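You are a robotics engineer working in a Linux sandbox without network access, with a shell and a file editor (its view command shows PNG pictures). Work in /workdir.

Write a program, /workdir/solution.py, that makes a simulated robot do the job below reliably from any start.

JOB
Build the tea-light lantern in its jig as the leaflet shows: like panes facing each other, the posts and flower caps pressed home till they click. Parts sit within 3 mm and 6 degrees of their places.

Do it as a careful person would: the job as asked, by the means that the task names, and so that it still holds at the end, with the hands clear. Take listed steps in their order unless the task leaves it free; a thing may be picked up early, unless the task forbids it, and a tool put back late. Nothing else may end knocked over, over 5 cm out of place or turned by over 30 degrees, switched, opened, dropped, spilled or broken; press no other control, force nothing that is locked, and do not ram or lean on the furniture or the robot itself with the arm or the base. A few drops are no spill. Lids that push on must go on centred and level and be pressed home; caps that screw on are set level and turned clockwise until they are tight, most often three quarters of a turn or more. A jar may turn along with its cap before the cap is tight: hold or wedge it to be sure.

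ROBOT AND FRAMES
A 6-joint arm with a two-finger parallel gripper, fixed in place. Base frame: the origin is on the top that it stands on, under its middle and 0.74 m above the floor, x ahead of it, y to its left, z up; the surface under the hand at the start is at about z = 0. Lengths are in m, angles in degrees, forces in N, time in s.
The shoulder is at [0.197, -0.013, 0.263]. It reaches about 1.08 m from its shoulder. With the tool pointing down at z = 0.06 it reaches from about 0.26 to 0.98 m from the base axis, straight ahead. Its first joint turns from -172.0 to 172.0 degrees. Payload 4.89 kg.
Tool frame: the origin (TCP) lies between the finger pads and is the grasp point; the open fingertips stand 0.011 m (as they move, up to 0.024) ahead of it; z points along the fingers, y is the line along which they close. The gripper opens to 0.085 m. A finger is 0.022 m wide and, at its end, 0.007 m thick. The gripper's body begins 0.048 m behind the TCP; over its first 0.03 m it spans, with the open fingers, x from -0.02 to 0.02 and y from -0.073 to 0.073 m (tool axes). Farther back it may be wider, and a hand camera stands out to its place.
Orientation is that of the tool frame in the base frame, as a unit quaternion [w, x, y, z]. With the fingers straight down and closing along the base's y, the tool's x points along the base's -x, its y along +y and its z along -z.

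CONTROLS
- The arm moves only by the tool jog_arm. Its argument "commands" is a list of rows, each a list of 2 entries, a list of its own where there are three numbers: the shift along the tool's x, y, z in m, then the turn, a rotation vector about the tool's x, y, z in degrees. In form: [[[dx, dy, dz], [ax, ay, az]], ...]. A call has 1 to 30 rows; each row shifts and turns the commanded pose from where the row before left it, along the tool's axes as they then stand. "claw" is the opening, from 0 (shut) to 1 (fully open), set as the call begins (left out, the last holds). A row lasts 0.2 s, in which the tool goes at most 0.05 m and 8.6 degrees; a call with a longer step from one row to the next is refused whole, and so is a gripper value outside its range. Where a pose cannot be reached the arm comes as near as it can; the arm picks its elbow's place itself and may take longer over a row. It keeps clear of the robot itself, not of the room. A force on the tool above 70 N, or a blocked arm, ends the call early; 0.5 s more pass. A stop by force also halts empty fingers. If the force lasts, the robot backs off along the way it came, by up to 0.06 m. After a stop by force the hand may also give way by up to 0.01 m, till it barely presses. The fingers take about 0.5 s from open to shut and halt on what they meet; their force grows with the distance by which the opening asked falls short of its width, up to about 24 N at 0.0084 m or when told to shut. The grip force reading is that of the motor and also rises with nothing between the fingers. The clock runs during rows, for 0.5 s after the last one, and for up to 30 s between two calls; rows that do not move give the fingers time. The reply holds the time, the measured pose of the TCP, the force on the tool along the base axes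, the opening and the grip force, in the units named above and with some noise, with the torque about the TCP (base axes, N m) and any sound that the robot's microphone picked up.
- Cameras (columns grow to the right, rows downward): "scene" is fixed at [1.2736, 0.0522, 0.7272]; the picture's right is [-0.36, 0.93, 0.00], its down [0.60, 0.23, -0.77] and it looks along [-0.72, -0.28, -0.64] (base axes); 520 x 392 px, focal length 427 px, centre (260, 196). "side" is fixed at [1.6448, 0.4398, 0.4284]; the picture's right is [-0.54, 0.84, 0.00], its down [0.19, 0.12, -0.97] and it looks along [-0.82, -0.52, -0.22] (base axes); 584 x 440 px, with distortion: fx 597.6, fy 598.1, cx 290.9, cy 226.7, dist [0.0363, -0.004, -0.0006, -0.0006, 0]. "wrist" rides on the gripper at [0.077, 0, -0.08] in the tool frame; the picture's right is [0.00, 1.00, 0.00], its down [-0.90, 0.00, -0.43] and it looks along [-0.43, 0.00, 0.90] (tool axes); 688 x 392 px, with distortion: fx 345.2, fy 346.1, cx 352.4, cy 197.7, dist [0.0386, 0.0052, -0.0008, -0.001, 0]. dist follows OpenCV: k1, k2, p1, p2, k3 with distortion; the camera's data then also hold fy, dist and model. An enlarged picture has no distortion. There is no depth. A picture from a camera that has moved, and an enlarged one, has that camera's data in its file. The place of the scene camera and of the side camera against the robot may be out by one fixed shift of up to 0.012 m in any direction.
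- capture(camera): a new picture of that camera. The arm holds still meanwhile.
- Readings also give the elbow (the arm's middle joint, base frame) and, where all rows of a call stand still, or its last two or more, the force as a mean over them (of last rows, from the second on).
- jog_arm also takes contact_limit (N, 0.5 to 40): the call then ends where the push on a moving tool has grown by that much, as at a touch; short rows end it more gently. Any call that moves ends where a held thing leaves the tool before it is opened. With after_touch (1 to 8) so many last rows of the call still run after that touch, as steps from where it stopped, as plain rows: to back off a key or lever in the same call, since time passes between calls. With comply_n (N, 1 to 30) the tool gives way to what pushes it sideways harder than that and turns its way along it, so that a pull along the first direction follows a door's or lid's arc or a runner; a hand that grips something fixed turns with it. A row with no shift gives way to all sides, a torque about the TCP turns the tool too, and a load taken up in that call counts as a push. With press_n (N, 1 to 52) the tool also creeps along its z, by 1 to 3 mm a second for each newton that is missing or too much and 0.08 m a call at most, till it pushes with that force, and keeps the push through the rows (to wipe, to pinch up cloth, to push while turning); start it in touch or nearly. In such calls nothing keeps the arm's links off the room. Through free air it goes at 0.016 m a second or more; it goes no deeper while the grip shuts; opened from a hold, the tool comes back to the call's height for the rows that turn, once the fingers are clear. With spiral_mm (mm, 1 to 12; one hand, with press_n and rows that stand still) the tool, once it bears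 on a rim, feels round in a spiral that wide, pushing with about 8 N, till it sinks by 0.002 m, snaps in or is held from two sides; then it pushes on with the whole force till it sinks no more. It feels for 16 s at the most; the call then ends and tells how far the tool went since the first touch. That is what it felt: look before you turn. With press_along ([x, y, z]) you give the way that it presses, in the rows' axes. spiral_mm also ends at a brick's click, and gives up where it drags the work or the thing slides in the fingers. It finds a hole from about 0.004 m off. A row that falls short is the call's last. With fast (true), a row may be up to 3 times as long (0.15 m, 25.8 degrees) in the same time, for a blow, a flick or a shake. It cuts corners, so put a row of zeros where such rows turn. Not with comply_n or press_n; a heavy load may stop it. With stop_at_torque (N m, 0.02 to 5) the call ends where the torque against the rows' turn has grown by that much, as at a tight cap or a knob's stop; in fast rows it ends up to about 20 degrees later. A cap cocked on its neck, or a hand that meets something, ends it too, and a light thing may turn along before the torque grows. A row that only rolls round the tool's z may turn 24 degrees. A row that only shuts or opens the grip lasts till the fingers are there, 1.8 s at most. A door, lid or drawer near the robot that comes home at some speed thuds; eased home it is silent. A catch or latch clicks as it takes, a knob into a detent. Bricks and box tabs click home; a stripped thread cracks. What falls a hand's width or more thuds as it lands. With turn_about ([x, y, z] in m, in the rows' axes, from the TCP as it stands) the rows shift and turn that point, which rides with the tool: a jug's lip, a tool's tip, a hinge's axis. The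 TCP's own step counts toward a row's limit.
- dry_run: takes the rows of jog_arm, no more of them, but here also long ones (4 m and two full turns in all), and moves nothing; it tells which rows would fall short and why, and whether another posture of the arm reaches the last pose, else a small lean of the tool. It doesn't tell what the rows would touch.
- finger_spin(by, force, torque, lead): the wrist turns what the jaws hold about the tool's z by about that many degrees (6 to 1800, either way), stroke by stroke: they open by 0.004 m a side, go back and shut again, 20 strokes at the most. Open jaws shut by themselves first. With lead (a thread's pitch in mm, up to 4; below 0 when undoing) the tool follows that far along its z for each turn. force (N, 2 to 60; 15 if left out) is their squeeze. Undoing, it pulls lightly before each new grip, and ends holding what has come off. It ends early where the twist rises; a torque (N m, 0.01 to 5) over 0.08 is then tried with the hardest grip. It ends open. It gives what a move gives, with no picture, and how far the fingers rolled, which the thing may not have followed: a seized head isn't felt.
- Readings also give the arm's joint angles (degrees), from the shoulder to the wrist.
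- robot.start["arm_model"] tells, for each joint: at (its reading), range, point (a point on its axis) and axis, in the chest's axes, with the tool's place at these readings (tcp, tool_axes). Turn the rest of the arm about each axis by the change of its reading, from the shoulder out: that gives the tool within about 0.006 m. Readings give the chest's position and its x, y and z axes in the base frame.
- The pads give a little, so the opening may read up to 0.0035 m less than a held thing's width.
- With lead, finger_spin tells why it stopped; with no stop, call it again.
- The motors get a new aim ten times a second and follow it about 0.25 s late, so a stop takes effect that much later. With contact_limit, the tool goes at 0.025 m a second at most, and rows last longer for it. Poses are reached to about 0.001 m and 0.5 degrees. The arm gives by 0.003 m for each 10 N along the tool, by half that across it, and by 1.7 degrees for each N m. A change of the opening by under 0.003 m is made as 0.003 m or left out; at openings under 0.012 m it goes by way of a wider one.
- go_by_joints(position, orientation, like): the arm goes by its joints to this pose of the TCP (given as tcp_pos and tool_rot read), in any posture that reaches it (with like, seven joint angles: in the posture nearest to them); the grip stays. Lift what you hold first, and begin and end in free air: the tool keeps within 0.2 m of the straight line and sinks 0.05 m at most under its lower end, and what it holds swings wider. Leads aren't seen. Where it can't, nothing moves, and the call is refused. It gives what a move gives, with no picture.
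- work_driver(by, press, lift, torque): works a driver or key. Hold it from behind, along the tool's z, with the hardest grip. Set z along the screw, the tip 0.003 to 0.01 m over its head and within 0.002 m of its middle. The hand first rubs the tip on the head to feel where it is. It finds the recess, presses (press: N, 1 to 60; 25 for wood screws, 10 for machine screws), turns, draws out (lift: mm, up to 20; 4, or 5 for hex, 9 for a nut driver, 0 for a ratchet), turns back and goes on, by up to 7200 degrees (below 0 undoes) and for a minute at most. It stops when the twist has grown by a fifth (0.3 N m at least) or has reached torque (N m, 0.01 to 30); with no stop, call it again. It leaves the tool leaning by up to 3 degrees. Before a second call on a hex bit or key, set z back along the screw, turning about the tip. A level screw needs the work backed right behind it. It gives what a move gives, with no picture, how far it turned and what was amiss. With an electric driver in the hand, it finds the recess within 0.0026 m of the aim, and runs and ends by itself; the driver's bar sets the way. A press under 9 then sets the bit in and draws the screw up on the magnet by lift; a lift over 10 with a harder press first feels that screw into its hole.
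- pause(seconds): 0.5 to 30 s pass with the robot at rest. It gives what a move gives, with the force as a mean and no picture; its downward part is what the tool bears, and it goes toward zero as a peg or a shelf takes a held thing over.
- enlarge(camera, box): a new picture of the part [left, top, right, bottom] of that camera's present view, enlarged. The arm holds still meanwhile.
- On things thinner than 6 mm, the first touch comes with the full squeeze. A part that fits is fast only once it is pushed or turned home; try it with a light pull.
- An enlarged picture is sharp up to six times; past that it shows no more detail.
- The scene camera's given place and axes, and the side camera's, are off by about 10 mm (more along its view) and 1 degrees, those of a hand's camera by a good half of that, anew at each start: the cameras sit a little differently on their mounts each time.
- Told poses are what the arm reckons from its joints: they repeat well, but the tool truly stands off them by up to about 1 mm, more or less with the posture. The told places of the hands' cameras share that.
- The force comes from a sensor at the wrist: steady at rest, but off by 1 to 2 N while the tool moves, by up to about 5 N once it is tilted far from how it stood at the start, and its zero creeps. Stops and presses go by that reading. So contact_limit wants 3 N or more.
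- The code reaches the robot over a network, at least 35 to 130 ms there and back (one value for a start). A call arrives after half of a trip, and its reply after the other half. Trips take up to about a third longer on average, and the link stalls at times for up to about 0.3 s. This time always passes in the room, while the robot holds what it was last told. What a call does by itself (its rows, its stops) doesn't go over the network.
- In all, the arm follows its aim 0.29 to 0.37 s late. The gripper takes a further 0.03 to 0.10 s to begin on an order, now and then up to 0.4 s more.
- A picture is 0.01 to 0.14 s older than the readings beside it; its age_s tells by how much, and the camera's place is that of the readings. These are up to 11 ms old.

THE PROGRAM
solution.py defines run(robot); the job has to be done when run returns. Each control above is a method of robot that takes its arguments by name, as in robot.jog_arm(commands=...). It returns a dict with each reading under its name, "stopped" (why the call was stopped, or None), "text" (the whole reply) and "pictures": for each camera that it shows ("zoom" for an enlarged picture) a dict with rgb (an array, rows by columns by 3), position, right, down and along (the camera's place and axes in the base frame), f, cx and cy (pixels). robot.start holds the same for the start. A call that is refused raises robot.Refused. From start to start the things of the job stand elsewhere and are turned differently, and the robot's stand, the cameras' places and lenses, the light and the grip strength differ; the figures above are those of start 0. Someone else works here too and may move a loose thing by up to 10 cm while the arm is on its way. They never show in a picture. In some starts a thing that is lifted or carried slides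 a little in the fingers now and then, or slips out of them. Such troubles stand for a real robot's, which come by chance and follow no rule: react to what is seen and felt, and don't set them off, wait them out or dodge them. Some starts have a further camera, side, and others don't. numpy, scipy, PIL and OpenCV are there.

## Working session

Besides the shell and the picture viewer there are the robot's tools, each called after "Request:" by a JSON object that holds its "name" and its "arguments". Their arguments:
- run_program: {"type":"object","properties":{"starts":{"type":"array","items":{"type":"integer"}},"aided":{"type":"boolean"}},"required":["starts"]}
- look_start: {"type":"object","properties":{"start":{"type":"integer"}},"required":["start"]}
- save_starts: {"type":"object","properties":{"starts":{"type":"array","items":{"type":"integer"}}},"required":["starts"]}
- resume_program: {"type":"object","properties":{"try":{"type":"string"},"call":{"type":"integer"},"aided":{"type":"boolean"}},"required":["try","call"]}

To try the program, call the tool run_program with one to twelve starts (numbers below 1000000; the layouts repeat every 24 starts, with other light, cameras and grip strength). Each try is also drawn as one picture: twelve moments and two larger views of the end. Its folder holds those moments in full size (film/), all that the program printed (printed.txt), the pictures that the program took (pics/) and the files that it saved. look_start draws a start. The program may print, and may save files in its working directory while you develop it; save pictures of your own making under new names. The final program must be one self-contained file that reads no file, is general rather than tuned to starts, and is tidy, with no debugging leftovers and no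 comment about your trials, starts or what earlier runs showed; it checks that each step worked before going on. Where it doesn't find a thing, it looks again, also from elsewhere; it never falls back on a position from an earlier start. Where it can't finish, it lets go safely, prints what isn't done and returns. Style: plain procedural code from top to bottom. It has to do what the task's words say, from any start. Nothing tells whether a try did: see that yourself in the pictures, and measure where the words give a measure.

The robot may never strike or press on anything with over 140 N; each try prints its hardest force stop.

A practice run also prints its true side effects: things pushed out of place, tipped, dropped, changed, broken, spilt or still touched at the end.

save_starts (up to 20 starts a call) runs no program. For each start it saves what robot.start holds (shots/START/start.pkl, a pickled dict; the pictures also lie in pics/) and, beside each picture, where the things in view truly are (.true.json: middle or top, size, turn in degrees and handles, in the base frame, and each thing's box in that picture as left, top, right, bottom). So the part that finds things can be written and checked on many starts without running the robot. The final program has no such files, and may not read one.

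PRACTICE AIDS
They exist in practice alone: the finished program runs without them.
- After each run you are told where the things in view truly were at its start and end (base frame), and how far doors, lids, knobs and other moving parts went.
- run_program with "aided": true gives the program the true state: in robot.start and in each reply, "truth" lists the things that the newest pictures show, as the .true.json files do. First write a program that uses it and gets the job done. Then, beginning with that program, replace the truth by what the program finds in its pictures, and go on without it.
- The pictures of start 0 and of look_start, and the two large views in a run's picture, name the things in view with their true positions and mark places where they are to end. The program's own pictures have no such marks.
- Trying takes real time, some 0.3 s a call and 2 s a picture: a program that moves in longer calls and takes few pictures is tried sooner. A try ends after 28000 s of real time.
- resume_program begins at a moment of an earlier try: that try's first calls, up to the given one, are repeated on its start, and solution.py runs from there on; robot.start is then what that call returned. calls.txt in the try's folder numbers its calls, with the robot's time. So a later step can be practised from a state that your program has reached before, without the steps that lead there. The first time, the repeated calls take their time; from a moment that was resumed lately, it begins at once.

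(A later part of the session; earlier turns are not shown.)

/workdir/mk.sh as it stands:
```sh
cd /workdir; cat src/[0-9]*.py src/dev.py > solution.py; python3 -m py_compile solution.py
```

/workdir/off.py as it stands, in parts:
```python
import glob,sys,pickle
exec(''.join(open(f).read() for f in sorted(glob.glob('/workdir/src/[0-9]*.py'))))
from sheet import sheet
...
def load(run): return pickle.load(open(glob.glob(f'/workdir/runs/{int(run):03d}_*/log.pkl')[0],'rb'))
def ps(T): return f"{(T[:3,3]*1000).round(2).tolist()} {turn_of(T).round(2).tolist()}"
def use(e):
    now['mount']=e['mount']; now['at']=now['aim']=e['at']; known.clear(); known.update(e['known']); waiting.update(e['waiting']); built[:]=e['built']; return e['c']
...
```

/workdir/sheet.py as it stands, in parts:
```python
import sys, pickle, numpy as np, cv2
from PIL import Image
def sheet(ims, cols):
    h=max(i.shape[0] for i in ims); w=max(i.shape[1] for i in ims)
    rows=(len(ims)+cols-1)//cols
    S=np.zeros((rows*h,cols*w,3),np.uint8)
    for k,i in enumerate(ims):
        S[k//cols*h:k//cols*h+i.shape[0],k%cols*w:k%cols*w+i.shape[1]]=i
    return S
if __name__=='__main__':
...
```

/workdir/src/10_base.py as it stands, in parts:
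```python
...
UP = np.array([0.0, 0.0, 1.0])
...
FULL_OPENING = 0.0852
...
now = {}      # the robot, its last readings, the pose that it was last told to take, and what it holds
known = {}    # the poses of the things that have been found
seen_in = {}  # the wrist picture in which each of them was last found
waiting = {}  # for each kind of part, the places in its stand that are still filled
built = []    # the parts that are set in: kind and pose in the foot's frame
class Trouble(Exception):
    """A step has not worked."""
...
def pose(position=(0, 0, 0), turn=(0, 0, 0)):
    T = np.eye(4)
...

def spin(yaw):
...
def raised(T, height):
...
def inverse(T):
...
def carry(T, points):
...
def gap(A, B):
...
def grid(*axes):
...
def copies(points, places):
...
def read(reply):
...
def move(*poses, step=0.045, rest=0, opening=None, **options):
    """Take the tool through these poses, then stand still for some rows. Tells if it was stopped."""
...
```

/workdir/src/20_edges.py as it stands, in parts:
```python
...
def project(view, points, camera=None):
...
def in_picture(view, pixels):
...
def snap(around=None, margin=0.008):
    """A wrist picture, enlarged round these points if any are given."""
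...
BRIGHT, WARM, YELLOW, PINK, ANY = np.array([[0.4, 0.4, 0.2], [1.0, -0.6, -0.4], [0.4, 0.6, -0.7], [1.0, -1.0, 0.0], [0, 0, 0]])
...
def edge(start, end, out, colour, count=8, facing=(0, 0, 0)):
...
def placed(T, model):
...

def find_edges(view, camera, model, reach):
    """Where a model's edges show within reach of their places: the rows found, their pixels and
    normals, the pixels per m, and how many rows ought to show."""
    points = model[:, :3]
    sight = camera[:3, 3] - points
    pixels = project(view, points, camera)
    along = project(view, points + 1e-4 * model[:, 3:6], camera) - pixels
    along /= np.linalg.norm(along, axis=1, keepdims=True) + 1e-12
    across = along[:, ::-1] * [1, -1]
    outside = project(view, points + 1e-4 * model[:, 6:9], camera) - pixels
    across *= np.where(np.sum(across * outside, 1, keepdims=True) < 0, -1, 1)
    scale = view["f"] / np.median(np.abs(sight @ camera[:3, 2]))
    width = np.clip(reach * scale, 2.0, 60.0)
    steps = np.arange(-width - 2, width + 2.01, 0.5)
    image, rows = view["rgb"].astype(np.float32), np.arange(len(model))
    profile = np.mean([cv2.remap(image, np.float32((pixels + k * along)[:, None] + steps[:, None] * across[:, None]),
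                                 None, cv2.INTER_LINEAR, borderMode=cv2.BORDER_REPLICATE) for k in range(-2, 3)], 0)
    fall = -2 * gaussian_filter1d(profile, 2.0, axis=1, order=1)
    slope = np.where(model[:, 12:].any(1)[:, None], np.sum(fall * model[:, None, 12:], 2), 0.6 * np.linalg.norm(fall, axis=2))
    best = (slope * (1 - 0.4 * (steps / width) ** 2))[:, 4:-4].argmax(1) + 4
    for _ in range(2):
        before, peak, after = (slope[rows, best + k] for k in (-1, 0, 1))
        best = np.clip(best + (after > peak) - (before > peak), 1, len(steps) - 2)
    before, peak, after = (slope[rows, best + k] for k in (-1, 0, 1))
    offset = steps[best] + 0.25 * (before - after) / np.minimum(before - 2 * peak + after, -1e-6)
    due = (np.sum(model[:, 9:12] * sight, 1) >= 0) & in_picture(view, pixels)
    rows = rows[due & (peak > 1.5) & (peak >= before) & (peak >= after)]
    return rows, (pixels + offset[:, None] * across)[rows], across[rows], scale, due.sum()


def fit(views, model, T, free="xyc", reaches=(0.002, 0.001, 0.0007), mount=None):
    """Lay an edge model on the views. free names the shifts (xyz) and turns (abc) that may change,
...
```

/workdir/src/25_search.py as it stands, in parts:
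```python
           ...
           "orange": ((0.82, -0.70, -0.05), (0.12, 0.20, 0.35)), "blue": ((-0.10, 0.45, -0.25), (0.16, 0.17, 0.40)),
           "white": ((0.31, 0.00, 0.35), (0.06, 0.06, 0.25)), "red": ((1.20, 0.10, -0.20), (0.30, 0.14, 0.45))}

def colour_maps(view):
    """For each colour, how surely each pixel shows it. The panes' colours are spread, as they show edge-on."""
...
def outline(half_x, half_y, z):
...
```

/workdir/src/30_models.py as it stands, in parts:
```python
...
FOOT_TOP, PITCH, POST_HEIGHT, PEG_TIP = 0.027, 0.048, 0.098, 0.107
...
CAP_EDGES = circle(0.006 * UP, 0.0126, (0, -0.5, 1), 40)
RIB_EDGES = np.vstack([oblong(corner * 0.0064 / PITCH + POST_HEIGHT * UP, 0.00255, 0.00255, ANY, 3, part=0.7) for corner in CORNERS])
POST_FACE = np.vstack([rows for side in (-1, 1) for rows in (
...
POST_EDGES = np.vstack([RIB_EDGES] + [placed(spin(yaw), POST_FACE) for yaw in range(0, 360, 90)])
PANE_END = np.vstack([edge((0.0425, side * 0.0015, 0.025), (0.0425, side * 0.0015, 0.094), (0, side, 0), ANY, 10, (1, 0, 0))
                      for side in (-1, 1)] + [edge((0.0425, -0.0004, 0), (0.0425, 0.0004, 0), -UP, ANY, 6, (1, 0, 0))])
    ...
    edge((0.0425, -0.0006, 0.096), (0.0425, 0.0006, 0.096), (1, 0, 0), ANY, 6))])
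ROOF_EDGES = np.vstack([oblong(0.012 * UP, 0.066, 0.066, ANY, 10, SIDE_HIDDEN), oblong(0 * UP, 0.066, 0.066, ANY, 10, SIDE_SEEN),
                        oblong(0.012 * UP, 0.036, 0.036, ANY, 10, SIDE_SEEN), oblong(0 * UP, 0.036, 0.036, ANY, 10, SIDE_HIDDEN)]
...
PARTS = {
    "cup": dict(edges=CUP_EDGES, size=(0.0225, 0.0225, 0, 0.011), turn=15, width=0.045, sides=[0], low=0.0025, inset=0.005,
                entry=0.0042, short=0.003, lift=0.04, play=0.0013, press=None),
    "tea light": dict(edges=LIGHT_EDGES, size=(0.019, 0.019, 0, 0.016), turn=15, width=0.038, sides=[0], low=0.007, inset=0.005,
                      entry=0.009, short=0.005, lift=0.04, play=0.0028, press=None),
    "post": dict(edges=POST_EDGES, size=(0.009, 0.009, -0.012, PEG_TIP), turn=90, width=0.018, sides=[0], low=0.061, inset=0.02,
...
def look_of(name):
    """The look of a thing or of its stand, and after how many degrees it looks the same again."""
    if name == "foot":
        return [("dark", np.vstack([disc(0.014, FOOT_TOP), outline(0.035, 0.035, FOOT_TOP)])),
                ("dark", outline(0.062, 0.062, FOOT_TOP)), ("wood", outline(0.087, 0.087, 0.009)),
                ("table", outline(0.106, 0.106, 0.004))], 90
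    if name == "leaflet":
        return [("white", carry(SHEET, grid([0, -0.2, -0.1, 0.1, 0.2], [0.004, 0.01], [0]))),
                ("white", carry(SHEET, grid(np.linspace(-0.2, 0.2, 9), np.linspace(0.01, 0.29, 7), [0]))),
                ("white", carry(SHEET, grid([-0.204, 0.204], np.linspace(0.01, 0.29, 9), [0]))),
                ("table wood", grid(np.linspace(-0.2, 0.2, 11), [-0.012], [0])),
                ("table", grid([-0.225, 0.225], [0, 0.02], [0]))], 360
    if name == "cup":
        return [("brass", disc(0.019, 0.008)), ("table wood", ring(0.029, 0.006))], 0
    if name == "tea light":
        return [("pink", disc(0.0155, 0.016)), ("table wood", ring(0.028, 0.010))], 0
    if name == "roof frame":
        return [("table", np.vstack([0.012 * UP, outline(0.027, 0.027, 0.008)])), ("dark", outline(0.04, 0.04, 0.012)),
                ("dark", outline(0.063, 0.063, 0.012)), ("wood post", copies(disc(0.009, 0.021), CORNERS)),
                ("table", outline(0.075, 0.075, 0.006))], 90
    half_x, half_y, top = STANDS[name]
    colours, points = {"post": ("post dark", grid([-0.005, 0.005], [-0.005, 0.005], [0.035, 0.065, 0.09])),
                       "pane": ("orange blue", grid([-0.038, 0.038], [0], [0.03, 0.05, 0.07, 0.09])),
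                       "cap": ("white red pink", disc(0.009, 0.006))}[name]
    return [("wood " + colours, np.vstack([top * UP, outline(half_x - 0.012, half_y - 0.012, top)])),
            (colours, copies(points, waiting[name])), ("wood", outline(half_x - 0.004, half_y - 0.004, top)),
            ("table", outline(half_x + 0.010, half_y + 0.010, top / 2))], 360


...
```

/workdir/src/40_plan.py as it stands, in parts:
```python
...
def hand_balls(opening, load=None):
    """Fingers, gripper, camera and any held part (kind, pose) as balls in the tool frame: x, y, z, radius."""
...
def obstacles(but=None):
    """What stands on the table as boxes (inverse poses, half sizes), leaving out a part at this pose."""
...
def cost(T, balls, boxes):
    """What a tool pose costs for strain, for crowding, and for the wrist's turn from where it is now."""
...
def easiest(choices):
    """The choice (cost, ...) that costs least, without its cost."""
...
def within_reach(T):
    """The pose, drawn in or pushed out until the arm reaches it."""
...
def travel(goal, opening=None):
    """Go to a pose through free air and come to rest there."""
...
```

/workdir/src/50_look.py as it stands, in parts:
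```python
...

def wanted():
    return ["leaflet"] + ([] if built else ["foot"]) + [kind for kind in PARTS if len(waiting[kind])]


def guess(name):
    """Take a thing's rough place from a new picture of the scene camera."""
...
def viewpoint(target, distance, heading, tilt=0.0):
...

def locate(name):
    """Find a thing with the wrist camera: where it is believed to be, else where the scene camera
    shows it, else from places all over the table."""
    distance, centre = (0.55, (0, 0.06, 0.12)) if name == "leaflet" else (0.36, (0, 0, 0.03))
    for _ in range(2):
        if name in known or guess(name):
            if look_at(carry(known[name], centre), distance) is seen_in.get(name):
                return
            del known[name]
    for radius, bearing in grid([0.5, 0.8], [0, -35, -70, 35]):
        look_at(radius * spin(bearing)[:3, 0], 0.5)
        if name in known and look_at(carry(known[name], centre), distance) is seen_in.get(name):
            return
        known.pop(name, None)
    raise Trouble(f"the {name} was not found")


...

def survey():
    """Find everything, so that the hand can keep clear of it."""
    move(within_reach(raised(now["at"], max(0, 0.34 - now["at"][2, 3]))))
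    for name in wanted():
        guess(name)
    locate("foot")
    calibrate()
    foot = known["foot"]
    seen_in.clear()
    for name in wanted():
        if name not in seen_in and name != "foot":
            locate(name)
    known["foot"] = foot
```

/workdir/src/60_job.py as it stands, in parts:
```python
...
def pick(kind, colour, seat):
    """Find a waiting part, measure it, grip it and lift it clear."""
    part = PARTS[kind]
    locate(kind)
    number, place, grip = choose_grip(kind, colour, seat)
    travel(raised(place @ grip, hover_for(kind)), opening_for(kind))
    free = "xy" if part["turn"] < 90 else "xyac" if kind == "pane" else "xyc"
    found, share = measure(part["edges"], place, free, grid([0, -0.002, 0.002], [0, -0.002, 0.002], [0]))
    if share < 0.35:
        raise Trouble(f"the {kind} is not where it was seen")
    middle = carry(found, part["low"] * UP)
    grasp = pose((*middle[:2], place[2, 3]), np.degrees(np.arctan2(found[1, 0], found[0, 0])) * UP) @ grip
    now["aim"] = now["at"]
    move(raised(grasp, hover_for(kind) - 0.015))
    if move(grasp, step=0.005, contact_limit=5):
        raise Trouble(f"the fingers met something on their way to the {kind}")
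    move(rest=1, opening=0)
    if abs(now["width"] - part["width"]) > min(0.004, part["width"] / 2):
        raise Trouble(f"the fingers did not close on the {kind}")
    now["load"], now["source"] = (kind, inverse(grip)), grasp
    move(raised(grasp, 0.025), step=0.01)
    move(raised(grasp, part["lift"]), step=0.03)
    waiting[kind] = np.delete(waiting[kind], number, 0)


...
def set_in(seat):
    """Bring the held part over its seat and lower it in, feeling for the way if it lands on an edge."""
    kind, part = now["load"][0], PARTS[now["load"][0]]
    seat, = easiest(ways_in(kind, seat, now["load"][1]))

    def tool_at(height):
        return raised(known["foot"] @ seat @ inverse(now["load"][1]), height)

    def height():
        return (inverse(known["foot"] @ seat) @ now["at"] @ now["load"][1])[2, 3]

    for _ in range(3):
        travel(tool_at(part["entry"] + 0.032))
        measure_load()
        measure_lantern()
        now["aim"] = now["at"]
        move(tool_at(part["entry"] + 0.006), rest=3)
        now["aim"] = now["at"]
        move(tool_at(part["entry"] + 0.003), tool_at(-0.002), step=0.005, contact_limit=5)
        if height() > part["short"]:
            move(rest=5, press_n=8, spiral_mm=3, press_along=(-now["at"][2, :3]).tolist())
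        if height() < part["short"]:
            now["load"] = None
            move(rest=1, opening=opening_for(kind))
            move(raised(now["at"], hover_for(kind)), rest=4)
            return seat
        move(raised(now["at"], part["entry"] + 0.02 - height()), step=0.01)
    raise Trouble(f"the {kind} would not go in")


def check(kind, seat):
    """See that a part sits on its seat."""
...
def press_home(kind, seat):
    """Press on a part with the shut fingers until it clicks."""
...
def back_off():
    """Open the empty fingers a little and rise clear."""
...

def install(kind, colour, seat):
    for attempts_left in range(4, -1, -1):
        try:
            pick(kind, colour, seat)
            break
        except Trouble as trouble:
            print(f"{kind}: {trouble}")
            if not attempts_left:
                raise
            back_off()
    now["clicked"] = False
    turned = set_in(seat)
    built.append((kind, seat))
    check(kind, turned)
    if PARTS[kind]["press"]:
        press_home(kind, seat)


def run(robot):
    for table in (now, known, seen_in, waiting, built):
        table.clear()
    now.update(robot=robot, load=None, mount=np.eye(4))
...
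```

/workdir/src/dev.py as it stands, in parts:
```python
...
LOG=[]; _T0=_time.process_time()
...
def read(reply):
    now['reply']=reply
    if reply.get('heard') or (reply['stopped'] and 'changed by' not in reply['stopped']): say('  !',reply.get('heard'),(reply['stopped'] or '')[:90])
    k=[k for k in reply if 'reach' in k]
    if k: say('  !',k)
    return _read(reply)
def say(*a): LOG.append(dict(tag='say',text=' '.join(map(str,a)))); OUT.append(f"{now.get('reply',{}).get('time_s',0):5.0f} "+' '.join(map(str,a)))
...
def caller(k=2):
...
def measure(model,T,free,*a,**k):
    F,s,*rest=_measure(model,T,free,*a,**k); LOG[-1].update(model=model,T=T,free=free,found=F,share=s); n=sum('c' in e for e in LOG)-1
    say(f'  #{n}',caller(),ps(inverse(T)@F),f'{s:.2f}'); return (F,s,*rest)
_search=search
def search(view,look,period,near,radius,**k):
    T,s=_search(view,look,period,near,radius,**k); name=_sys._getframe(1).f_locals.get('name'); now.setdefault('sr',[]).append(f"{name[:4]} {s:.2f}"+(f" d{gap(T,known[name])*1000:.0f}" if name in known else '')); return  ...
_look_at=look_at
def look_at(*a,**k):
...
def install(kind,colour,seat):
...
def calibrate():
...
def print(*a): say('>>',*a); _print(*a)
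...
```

View /workdir/pics/a.png

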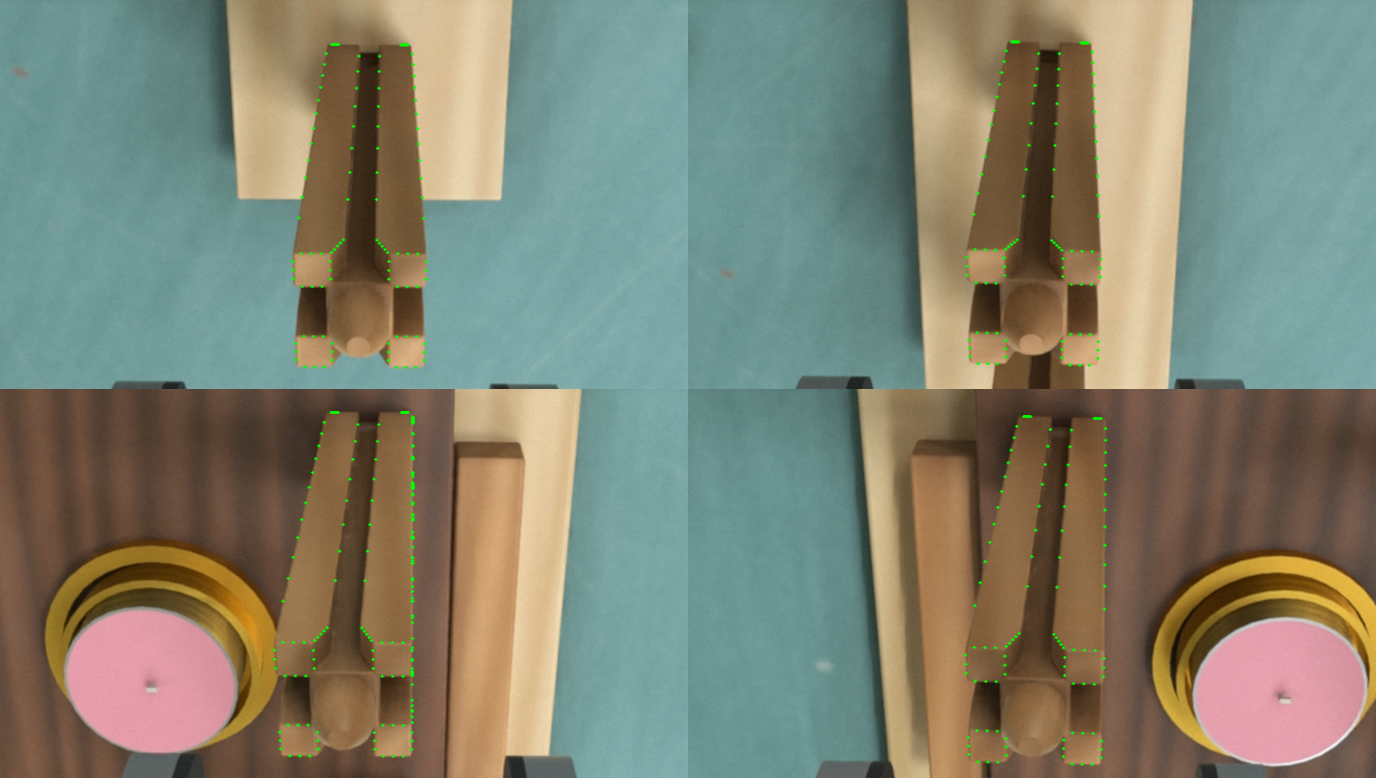

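```bash
cd /workdir; cat > ed.py <<'E'
import glob
def rep(a,b,count=1):
    hits=[f for f in sorted(glob.glob('/workdir/src/*.py')) if a in open(f).read()]
    assert len(hits)==1,(a[:60],hits)
    s=open(hits[0]).read(); assert count==0 or s.count(a)==count,(a[:60],s.count(a)); open(hits[0],'w').write(s.replace(a,b))
def redef(name,new):
    import re
    for f in sorted(glob.glob('/workdir/src/[0-9]*.py')):
        s=open(f).read(); m=re.search(r'^def '+name+r'\(.*?(?=^\S|\Z)',s,re.S|re.M)
        if m:
            tail=m.group(0)[len(m.group(0).rstrip('\n')):]
            open(f,'w').write(s[:m.start()]+(new.strip('\n')+tail if new.strip() else '')+s[m.end():]); return
    raise KeyError(name)
E
python3 - <<'E'
from ed import *
s=open('src/30_models.py').read(); a=s.index('RIB_EDGES ='); b=s.index('PANE_END =')
s=s[:a]+'''RIB_EDGES = all_round(np.vstack([edge((0.009, 0.0045, POST_HEIGHT), (0.009, 0.0085, POST_HEIGHT), (1, 0, 0), ANY, 3),
                                 edge((0.004, 0.0045, POST_HEIGHT), (0.004, 0.0085, POST_HEIGHT), (-1, 0, 0), BRIGHT, 4)]))
POST_EDGES = np.vstack([RIB_EDGES, all_round(np.vstack([
    edge((0.009, 0.009, 0.003), (0.009, 0.009, 0.09), (0, 1, 0), ANY, 8, (1, 0, 0)),
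    edge((0.009, 0.0022, 0.003), (0.009, 0.0022, 0.088), (0, -1, 0), BRIGHT, 6, (1, 0, 0)),
    edge((0.009, 0.0022, 0.094), (0.009, 0.004, POST_HEIGHT), (0, -1, 0), BRIGHT, 4, (1, 0, 0)),
    edge((0.009, 0.0066, 0), (0.009, 0.0082, 0), -UP, ANY, 8, (1, 0, 0))]))])
'''+s[b:]
a=s.index('PANE_END ='); b=s.index('ROOF_EDGES =')
s=s[:a]+'''PANE_EDGES = all_round(np.vstack([
    edge((0, 0.0015, 0.096), (0.04, 0.0015, 0.096), (0, 1, 0), ANY, 7),
    edge((0.0425, 0, 0.096), (0.0425, 0.0006, 0.096), (1, 0, 0), ANY, 4),
    edge((0.0425, 0.0015, 0.025), (0.0425, 0.0015, 0.094), (0, 1, 0), ANY, 8, (1, 0, 0)),
    edge((0.0425, 0, 0), (0.0425, 0.0004, 0), -UP, ANY, 4, (1, 0, 0))]), 180)
'''+s[b:]
open('src/30_models.py','w').write(s)
rep('''def find_edges(''','''def all_round(model, turn=90):
    both = np.vstack([model, placed(np.diag([1.0, -1, 1, 1]), model)])
    return np.vstack([placed(spin(yaw), both) for yaw in range(0, 360, turn)])


def find_edges(''')
rep('''"red": ((1.20, 0.10, -0.20), (0.30, 0.14, 0.45))}''','''"red": ((1.20, 0.10, -0.20), (0.30, 0.14, 0.45)),
           "robot": ((0.26, 0.01, -0.80), (0.06, 0.06, 0.40))}''')
rep('''def search(''','''def visible(view, look, T):
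    """The share of a look that is in the picture and not behind the robot."""
    pixels = project(view, carry(T, np.vstack([points for _, points in look])))
    columns, rows = np.rint(pixels[in_picture(view, pixels)]).astype(int).T
    return np.sum(colour_maps(view)["robot"][rows, columns] < 0.5) / len(pixels)


def search(''')
rep('''(colours, copies(points, waiting[name])), ("wood", outline(half_x - 0.004, half_y - 0.004, top)),
            ("table", outline(half_x + 0.010, half_y + 0.010, top / 2))], 360''','''(colours, copies(points, waiting[name])), ("wood orange blue", outline(half_x - 0.004, half_y - 0.004, top)),
            ("table orange blue", outline(half_x + 0.010, half_y + 0.010, top / 2))], 360''')
redef('wanted','''def wanted():
    return ["leaflet"] + [kind for kind in PARTS if len(waiting[kind])]''')
redef('look_at','''def look_at(name, target, distance):
    """Look down on a point for a thing, and note the other things that show well. Tells if it was found."""
    balls, boxes = hand_balls(FULL_OPENING), obstacles()
    poses = [(viewpoint(target, distance, heading, tilt), tilt) for heading in range(0, 360, 20) for tilt in (-20, -10, 0, 15, 30)]
    travel(*easiest((cost(T, balls, boxes) + abs(tilt + 10) / 40, T) for T, tilt in poses), FULL_OPENING)
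    view = snap()
    now.pop("scene", None)
    for other in dict.fromkeys([name] + wanted()):
        look, period = look_of(other)
        if other != name and other in known and visible(view, look, known[other]) < 0.9:
            continue
        T, score = search(view, look, period, *((known[other][:2, 3], 0.14) if other in known else (target, 0.5)))
        if score > (0.6 if other == name else 0.68) and visible(view, look, T) > (0.75 if other == name else 0.9):
            known[other], seen_in[other] = T, view
    return seen_in.get(name) is view''')
redef('locate','''def locate(name):
    """Find a thing with the wrist camera: where it is believed to be, else where the scene camera
    shows it, else from places all over the table."""
    distance, centre = (0.55, (0, 0.06, 0.12)) if name == "leaflet" else (0.38, (0, 0, 0.03))
    for _ in range(2):
        if name in known or guess(name):
            if look_at(name, carry(known[name], centre), distance):
                return
            del known[name]
    for radius, bearing in grid([0.5, 0.8], [0, -35, -70, 35]):
        if look_at(name, radius * spin(bearing)[:3, 0], 0.5) and look_at(name, carry(known[name], centre), distance):
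            return
        known.pop(name, None)
    raise Trouble(f"the {name} was not found")''')
redef('survey','''def survey():
    """Find everything, so that the hand can keep clear of it."""
    move(within_reach(raised(now["at"], max(0, 0.34 - now["at"][2, 3]))))
    for name in wanted():
        guess(name)
    locate("foot")
    calibrate()
    seen_in.clear()
    for name in wanted():
        if name not in seen_in:
            locate(name)''')
rep('''        if height() > part["short"]:
            move(rest=5, press_n=8, spiral_mm=3, press_along=(-now["at"][2, :3]).tolist())
''','''        for feel in ({}, {"spiral_mm": 3}):
            if height() > part["short"]:
                move(rest=3, press_n=8, press_along=(-now["at"][2, :3]).tolist(), **feel)
''')
rep('''    waiting[kind] = np.delete(waiting[kind], number, 0)
''','''    return number
''')
redef('install','''def install(kind, colour, seat):
    for attempts_left in range(4, -1, -1):
        try:
            number = pick(kind, colour, seat)
            rest, waiting[kind] = waiting[kind], np.delete(waiting[kind], number, 0)
            now["clicked"] = False
            try:
                turned = set_in(seat)
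            except Trouble:
                waiting[kind] = rest
                raise
            break
        except Trouble as trouble:
            print(f"{kind}: {trouble}")
            if not attempts_left or now["load"]:
                raise
            back_off()
    built.append((kind, seat))
    check(kind, turned)
    if PARTS[kind]["press"]:
        press_home(kind, seat)''')
rep("name=_sys._getframe(1).f_locals.get('name')","fl=_sys._getframe(1).f_locals; name=fl.get('other',fl.get('name'))")
rep("""say('  !',reply.get('heard'),(reply['stopped'] or '')[:90])""","""say('  !',reply.get('heard'),(reply['stopped'] or '')[:60],reply['tcp_pos'])""")
rep("""n=sum('c' in e for e in LOG)-1
""","""n=sum('c' in e for e in LOG)-1; tr=''
    if caller()=='measure_load' and LOG[-1]['truth']:
        sz=PARTS[now['kind']]['size']; c=(sz[2]+sz[3])/2*UP; t=min(LOG[-1]['truth'],key=lambda t:np.linalg.norm(t['centre']-carry(T,c))); tr=f"true {(carry(inverse(T),t['centre'])-c).round(4)*1000} {t['tilt']}"
""")
rep("""ps(inverse(T)@F),f'{s:.2f}');""","""ps(inverse(T)@F),f'{s:.2f}',tr);""")
E
bash mk.sh; cat > t8.py <<'E'
from off import *
L=load(15)
for i in (24,29,34):
    e=L[i]; v=use(e)
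    R=[fit([v],POST_EDGES,e['T']@pose(o),'xyzabc')[:2] for o in grid([0,-.003,.003],[0],[0,-.003,.003,-.006])]
    for T,s in sorted(R,key=lambda r:-r[1])[:12:2]: print(i,ps(inverse(e['T'])@T),round(s,2))
E
python3 t8.py
```

```text
24 [-1.24, 0.42, -4.55] [0.2, 1.62, -0.22] 0.8
24 [-1.24, 0.42, -4.55] [0.2, 1.62, -0.22] 0.8
24 [-3.31, 0.93, 0.6] [0.57, 4.36, 2.33] 0.66
24 [-2.31, 0.46, -2.13] [0.33, 3.41, -0.17] 0.61
24 [-2.29, 0.46, -2.18] [0.33, 3.44, -0.17] 0.61
24 [0.38, 0.53, -8.44] [0.4, 0.23, -0.29] 0.57
29 [-0.07, 0.04, -0.08] [-0.06, 0.15, -0.53] 0.81
29 [-0.07, 0.04, -0.08] [-0.06, 0.15, -0.53] 0.81
29 [-1.14, 0.32, 2.26] [0.36, 1.94, -0.39] 0.7
29 [1.21, 0.09, -2.88] [0.04, -1.6, -0.39] 0.6
29 [1.34, 0.11, -3.2] [0.06, -1.48, -0.25] 0.58
29 [1.15, 0.23, -3.9] [0.15, -0.98, 0.01] 0.55
34 [0.7, 0.03, -0.38] [-0.06, -0.06, -0.4] 0.81
34 [0.7, 0.03, -0.37] [-0.06, -0.06, -0.4] 0.81
34 [1.98, 0.22, -3.13] [0.12, -1.85, 0.07] 0.62
34 [1.99, 0.22, -3.14] [0.12, -1.85, 0.06] 0.61
34 [-0.34, 0.25, 1.83] [0.27, 1.81, -0.32] 0.6
34 [-1.03, 0.47, -3.94] [0.28, 0.3, 0.07] 0.44Traceback (most recent call last):
  File "<stdin>", line 27, in <module>
  File "/workdir/ed.py", line 4, in rep
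    assert len(hits)==1,(a[:60],hits)
           ^^^^^^^^^^^^
AssertionError: ('def search(', ['/workdir/src/25_search.py', '/workdir/src/dev.py'])
```

```bash
cd /workdir; sed -i 's|    assert len(hits)==1|    if len(hits)>1: hits=[h for h in hits if "dev" not in h]\n    assert len(hits)==1|' ed.py
python3 - <<'E'
from ed import *
rep('''def search(''','''def visible(view, look, T):
    """The share of a look that is in the picture and not behind the robot."""
    pixels = project(view, carry(T, np.vstack([points for _, points in look])))
    columns, rows = np.rint(pixels[in_picture(view, pixels)]).astype(int).T
    return np.sum(colour_maps(view)["robot"][rows, columns] < 0.5) / len(pixels)


def search(''')
rep('''(colours, copies(points, waiting[name])), ("wood", outline(half_x - 0.004, half_y - 0.004, top)),
            ("table", outline(half_x + 0.010, half_y + 0.010, top / 2))], 360''','''(colours, copies(points, waiting[name])), ("wood orange blue", outline(half_x - 0.004, half_y - 0.004, top)),
            ("table orange blue", outline(half_x + 0.010, half_y + 0.010, top / 2))], 360''')
redef('wanted','''def wanted():
    return ["leaflet"] + [kind for kind in PARTS if len(waiting[kind])]''')
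redef('look_at','''def look_at(name, target, distance):
    """Look down on a point for a thing, and note the other things that show well. Tells if it was found."""
    balls, boxes = hand_balls(FULL_OPENING), obstacles()
    poses = [(viewpoint(target, distance, heading, tilt), tilt) for heading in range(0, 360, 20) for tilt in (-20, -10, 0, 15, 30)]
    travel(*easiest((cost(T, balls, boxes) + abs(tilt + 10) / 40, T) for T, tilt in poses), FULL_OPENING)
    view = snap()
    now.pop("scene", None)
    for other in dict.fromkeys([name] + wanted()):
        look, period = look_of(other)
        if other != name and other in known and visible(view, look, known[other]) < 0.9:
            continue
        T, score = search(view, look, period, *((known[other][:2, 3], 0.14) if other in known else (target, 0.5)))
        if score > (0.6 if other == name else 0.68) and visible(view, look, T) > (0.75 if other == name else 0.9):
            known[other], seen_in[other] = T, view
    return seen_in.get(name) is view''')
redef('locate','''def locate(name):
    """Find a thing with the wrist camera: where it is believed to be, else where the scene camera
    shows it, else from places all over the table."""
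    distance, centre = (0.55, (0, 0.06, 0.12)) if name == "leaflet" else (0.38, (0, 0, 0.03))
    for _ in range(2):
        if name in known or guess(name):
            if look_at(name, carry(known[name], centre), distance):
                return
            del known[name]
    for radius, bearing in grid([0.5, 0.8], [0, -35, -70, 35]):
        if look_at(name, radius * spin(bearing)[:3, 0], 0.5) and look_at(name, carry(known[name], centre), distance):
            return
        known.pop(name, None)
    raise Trouble(f"the {name} was not found")''')
redef('survey','''def survey():
    """Find everything, so that the hand can keep clear of it."""
    move(within_reach(raised(now["at"], max(0, 0.34 - now["at"][2, 3]))))
    for name in wanted():
        guess(name)
    locate("foot")
    calibrate()
    seen_in.clear()
    for name in wanted():
        if name not in seen_in:
            locate(name)''')
rep('''        if height() > part["short"]:
            move(rest=5, press_n=8, spiral_mm=3, press_along=(-now["at"][2, :3]).tolist())
''','''        for feel in ({}, {"spiral_mm": 3}):
            if height() > part["short"]:
                move(rest=3, press_n=8, press_along=(-now["at"][2, :3]).tolist(), **feel)
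''')
rep('''    waiting[kind] = np.delete(waiting[kind], number, 0)
''','''    return number
''')
redef('install','''def install(kind, colour, seat):
    for attempts_left in range(4, -1, -1):
        try:
            number = pick(kind, colour, seat)
            rest, waiting[kind] = waiting[kind], np.delete(waiting[kind], number, 0)
            now["clicked"] = False
            try:
                turned = set_in(seat)
            except Trouble:
                waiting[kind] = rest
                raise
            break
        except Trouble as trouble:
            print(f"{kind}: {trouble}")
            if not attempts_left or now["load"]:
                raise
            back_off()
    built.append((kind, seat))
    check(kind, turned)
    if PARTS[kind]["press"]:
        press_home(kind, seat)''')
rep("name=_sys._getframe(1).f_locals.get('name')","fl=_sys._getframe(1).f_locals; name=fl.get('other',fl.get('name'))")
rep("""say('  !',reply.get('heard'),(reply['stopped'] or '')[:90])""","""say('  !',reply.get('heard'),(reply['stopped'] or '')[:60],reply['tcp_pos'])""")
rep("""n=sum('c' in e for e in LOG)-1
""","""n=sum('c' in e for e in LOG)-1; tr=''
    if caller()=='measure_load' and LOG[-1]['truth']:
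        sz=PARTS[now['kind']]['size']; c=(sz[2]+sz[3])/2*UP; t=min(LOG[-1]['truth'],key=lambda t:np.linalg.norm(t['centre']-carry(T,c))); tr=f"true {(carry(inverse(T),t['centre'])-c).round(4)*1000} {t['tilt']}"
""")
rep("""ps(inverse(T)@F),f'{s:.2f}');""","""ps(inverse(T)@F),f'{s:.2f}',tr);""")
E
bash mk.sh; cat > t9.py <<'E'
from off import *
import tab
L=load(15)
for i,e in enumerate(L):
    if not e['tag'].startswith('look'): continue
    v=use(e); v.pop('maps',None); use(L[20]); waiting.update(e['waiting']); o=f'{i}'
    for n in ['foot','leaflet']+[k for k in PARTS if len(waiting[k])]:
        look,per=look_of(n); vis=visible(v,look,known[n])
        if vis>.5: T,s=search(v,look,per,known[n][:2,3],.14); o+=f' {n[:4]} v{vis:.2f} s{s:.2f} d{gap(T,known[n])*1000:.0f}'
    print(o)
E
python3 t9.py
```

```text
0 foot v1.00 s0.85 d3 cup v1.00 s0.94 d4 post v0.57 s0.58 d174 roof v0.52 s0.58 d3
6 leaf v0.98 s0.90 d3 pane v0.81 s0.72 d2 roof v0.64 s0.69 d4
7 foot v0.94 s0.76 d3 cup v1.00 s0.97 d1 tea  v1.00 s0.95 d1 roof v0.63 s0.65 d1 cap v0.83 s0.63 d5
8 foot v0.88 s0.50 d4 cup v1.00 s0.86 d3 roof v1.00 s0.89 d2
9 foot v0.91 s0.72 d2 cup v1.00 s0.97 d0 tea  v1.00 s0.94 d1 post v0.86 s0.66 d16 roof v0.60 s0.41 d100 cap v0.86 s0.75 d5
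14 tea  v1.00 s0.94 d0 roof v0.58 s0.63 d2 cap v0.79 s0.63 d3
19 foot v1.00 s0.67 d9 roof v0.86 s0.76 d0
20 foot v0.69 s0.56 d3 post v1.00 s0.85 d9 pane v0.58 s0.62 d7
22 foot v0.80 s0.64 d3 post v1.00 s0.86 d9
27 foot v0.71 s0.44 d30 post v1.00 s0.86 d9 pane v0.58 s0.60 d7
32 foot v0.71 s0.50 d2 post v1.00 s0.90 d9 pane v0.58 s0.60 d7
37 foot v0.80 s0.59 d2 post v1.00 s0.89 d12
```

Request:
{"name": "run_program", "arguments": {"starts": [0,1,3,5], "aided": true}}

```text
start 0: the program ran to its end; ended at 48 s after 27 calls; force stops 0; side effects: none; picture: runs/016_start0/film.png
truly, at the start (base frame, m): brass cup middle [0.489, -0.433, 0.006], turned 7.0 degrees; pink tea light middle [0.929, -0.476, 0.008], turned -53.0 degrees; orange pane middle [0.347, -0.329, 0.054], turned -162.0 degrees; blue pane middle [0.238, -0.364, 0.054], turned -162.0 degrees; orange pane middle [0.255, -0.418, 0.054], turned -162.0 degrees; blue pane middle [0.364, -0.384, 0.054], turned -162.0 degrees; roof frame middle [0.777, -0.284, 0.011], turned -53.0 degrees; corner post middle [0.496, -0.146, 0.068], turned 163.0 degrees; corner post middle [0.443, -0.13, 0.068], turned 163.0 degrees; corner post middle [0.39, -0.114, 0.068], turned 163.0 degrees; corner post middle [0.338, -0.098, 0.068], turned 163.0 degrees; flower cap middle [0.935, -0.227, 0.026], turned 180.0 degrees; flower cap middle [0.935, -0.279, 0.026], turned -130.0 degrees; flower cap middle [0.935, -0.331, 0.026], turned -80.0 degrees; flower cap middle [0.935, -0.383, 0.026], turned -30.0 degrees; pane stand middle [0.301, -0.374, 0.013], turned -162.0 degrees
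truly, at the end (base frame, m): brass cup middle [0.489, -0.433, 0.006], turned 7.0 degrees; pink tea light middle [0.929, -0.476, 0.008], turned -53.0 degrees; orange pane middle [0.347, -0.329, 0.054], turned -162.0 degrees; blue pane middle [0.238, -0.364, 0.054], turned -162.0 degrees; orange pane middle [0.255, -0.418, 0.054], turned -162.0 degrees; blue pane middle [0.364, -0.384, 0.054], turned -162.0 degrees; roof frame middle [0.777, -0.284, 0.011], turned -53.0 degrees; corner post middle [0.496, -0.146, 0.068], turned 163.0 degrees; corner post middle [0.443, -0.13, 0.068], turned 163.0 degrees; corner post middle [0.39, -0.114, 0.068], turned 163.0 degrees; corner post middle [0.338, -0.098, 0.068], turned 163.0 degrees; flower cap middle [0.935, -0.227, 0.026], turned 180.0 degrees; flower cap middle [0.935, -0.279, 0.026], turned -130.0 degrees; flower cap middle [0.935, -0.331, 0.026], turned -80.0 degrees; flower cap middle [0.935, -0.383, 0.026], turned -30.0 degrees; pane stand middle [0.301, -0.374, 0.013], turned -162.0 degrees
Stopped: the arm did not get where it was sent.

start 1: the program ran to its end; ended at 316 s after 184 calls; force stops 0; side effects: none; picture: runs/016_start1/film.png
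truly, at the start (base frame, m): brass cup middle [0.801, -0.182, 0.006], turned 99.0 degrees; pink tea light middle [1.06, -0.291, 0.008], turned 101.0 degrees; orange pane middle [0.376, -0.398, 0.054], turned -173.0 degrees; blue pane middle [0.261, -0.411, 0.054], turned -173.0 degrees; orange pane middle [0.268, -0.468, 0.054], turned -173.0 degrees; blue pane middle [0.382, -0.454, 0.054], turned -173.0 degrees; roof frame middle [0.543, -0.082, 0.011], turned 176.0 degrees; corner post middle [0.402, -0.294, 0.068], turned -172.0 degrees; corner post middle [0.347, -0.302, 0.068], turned -172.0 degrees; corner post middle [0.293, -0.31, 0.068], turned -172.0 degrees; corner post middle [0.238, -0.318, 0.068], turned -172.0 degrees; flower cap middle [0.941, -0.238, 0.026], turned -180.0 degrees; flower cap middle [0.941, -0.29, 0.026], turned -130.0 degrees; flower cap middle [0.942, -0.342, 0.026], turned -80.0 degrees; flower cap middle [0.942, -0.394, 0.026], turned -30.0 degrees; lantern foot middle [0.55, -0.285, 0.02], turned 180.0 degrees
truly, at the end (base frame, m): brass cup middle [0.55, -0.287, 0.033], turned 86.0 degrees; pink tea light middle [0.55, -0.287, 0.037], turned 101.0 degrees; orange pane middle [0.568, -0.417, 0.007], turned -1.0 degrees; blue pane middle [0.261, -0.411, 0.054], turned -173.0 degrees; orange pane middle [0.268, -0.468, 0.054], turned -173.0 degrees; blue pane middle [0.382, -0.454, 0.054], turned -173.0 degrees; roof frame middle [0.543, -0.082, 0.011], turned 176.0 degrees; corner post middle [0.597, -0.237, 0.075], turned -180.0 degrees; corner post middle [0.501, -0.238, 0.075], turned -180.0 degrees; corner post middle [0.502, -0.334, 0.075], turned -180.0 degrees; corner post middle [0.598, -0.333, 0.075], turned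 -180.0 degrees; flower cap middle [0.941, -0.238, 0.026], turned -180.0 degrees; flower cap middle [0.941, -0.29, 0.026], turned -130.0 degrees; flower cap middle [0.942, -0.342, 0.026], turned -80.0 degrees; flower cap middle [0.942, -0.394, 0.026], turned -30.0 degrees; lantern foot middle [0.55, -0.285, 0.02], turned -180.0 degrees
pane: the pane would not go in
Stopped: the pane would not go in.

start 3: the program ran to its end; ended at 320 s after 183 calls; force stops 0; side effects: none; picture: runs/016_start3/film.png
truly, at the start (base frame, m): brass cup middle [0.364, -0.585, 0.006], turned -99.0 degrees; pink tea light middle [0.043, -0.666, 0.008], turned -97.0 degrees; orange pane middle [0.354, -0.836, 0.054], turned -112.0 degrees; blue pane middle [0.311, -0.943, 0.054], turned -112.0 degrees; orange pane middle [0.364, -0.964, 0.054], turned -112.0 degrees; blue pane middle [0.407, -0.857, 0.054], turned -112.0 degrees; roof frame middle [0.155, -0.288, 0.011], turned 85.0 degrees; corner post middle [0.077, -0.747, 0.068], turned -73.0 degrees; corner post middle [0.093, -0.799, 0.068], turned -73.0 degrees; corner post middle [0.109, -0.852, 0.068], turned -73.0 degrees; corner post middle [0.125, -0.905, 0.068], turned -73.0 degrees; flower cap middle [0.296, -0.265, 0.026], turned -106.0 degrees; flower cap middle [0.346, -0.279, 0.026], turned -56.0 degrees; flower cap middle [0.396, -0.294, 0.026], turned -6.0 degrees; flower cap middle [0.445, -0.308, 0.026], turned 44.0 degrees; leaflet middle [0.565, -0.607, 0.133], turned -89.0 degrees
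truly, at the end (base frame, m): brass cup middle [0.235, -0.601, 0.033], turned -115.0 degrees; pink tea light middle [0.234, -0.601, 0.037], turned -79.0 degrees; orange pane middle [0.229, -0.61, 0.046], turned 35.0 degrees; blue pane middle [0.312, -0.944, 0.054], turned -112.0 degrees; orange pane middle [0.367, -0.965, 0.054], turned -112.0 degrees; blue pane middle [0.407, -0.858, 0.054], turned -112.0 degrees; roof frame middle [0.155, -0.288, 0.011], turned 85.0 degrees; corner post middle [0.186, -0.552, 0.075], turned 0.0 degrees; corner post middle [0.187, -0.648, 0.075], turned 1.0 degrees; corner post middle [0.283, -0.647, 0.075], turned -90.0 degrees; corner post middle [0.282, -0.551, 0.075], turned -90.0 degrees; flower cap middle [0.296, -0.265, 0.026], turned -106.0 degrees; flower cap middle [0.346, -0.279, 0.026], turned -56.0 degrees; flower cap middle [0.396, -0.294, 0.026], turned -6.0 degrees; flower cap middle [0.445, -0.308, 0.026], turned 44.0 degrees; lantern foot middle [0.235, -0.6, 0.02], turned -89.0 degrees
pane: the pane would not go in
Stopped: the pane would not go in.

start 5: the program ran to its end; ended at 98 s after 60 calls; force stops 0; side effects: pressed on workroom wally+ with the arm or base; picture: runs/016_start5/film.png
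truly, at the start (base frame, m): brass cup middle [0.412, -0.315, 0.006], turned -73.0 degrees; pink tea light middle [0.283, 0.003, 0.008], turned -91.0 degrees; orange pane middle [0.815, -0.124, 0.054], turned 9.0 degrees; blue pane middle [0.928, -0.106, 0.054], turned 9.0 degrees; orange pane middle [0.919, -0.05, 0.054], turned 9.0 degrees; blue pane middle [0.806, -0.068, 0.054], turned 9.0 degrees; roof frame middle [0.434, -0.055, 0.011], turned -111.0 degrees; corner post middle [0.812, -0.309, 0.068], turned 0.0 degrees; corner post middle [0.867, -0.31, 0.068], turned 0.0 degrees; corner post middle [0.922, -0.31, 0.068], turned 0.0 degrees; corner post middle [0.977, -0.31, 0.068], turned 0.0 degrees; flower cap middle [0.278, -0.353, 0.026], turned 5.0 degrees; flower cap middle [0.273, -0.301, 0.026], turned 55.0 degrees; flower cap middle [0.269, -0.25, 0.026], turned 105.0 degrees; flower cap middle [0.265, -0.198, 0.026], turned 155.0 degrees; leaflet middle [0.539, 0.17, 0.133], turned -4.0 degrees
truly, at the end (base frame, m): brass cup middle [0.6, -0.165, 0.033], turned -44.0 degrees; pink tea light middle [0.283, 0.003, 0.008], turned -91.0 degrees; orange pane middle [0.815, -0.124, 0.054], turned 9.0 degrees; blue pane middle [0.928, -0.106, 0.054], turned 9.0 degrees; orange pane middle [0.919, -0.05, 0.054], turned 9.0 degrees; blue pane middle [0.806, -0.068, 0.054], turned 9.0 degrees; roof frame middle [0.434, -0.055, 0.011], turned -111.0 degrees; corner post middle [0.812, -0.309, 0.068], turned 0.0 degrees; corner post middle [0.867, -0.31, 0.068], turned 0.0 degrees; corner post middle [0.922, -0.31, 0.068], turned 0.0 degrees; corner post middle [0.977, -0.31, 0.068], turned 0.0 degrees; flower cap middle [0.278, -0.353, 0.026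], turned 5.0 degrees; flower cap middle [0.273, -0.301, 0.026], turned 55.0 degrees; flower cap middle [0.269, -0.25, 0.026], turned 105.0 degrees; flower cap middle [0.265, -0.198, 0.026], turned 155.0 degrees; leaflet middle [0.539, 0.17, 0.133], turned -4.0 degrees
tea light: the arm did not get where it was sent
tea light: the arm did not get where it was sent
tea light: the arm did not get where it was sent
tea light: the arm did not get where it was sent
tea light: the arm did not get where it was sent
Stopped: the arm did not get where it was sent.
```

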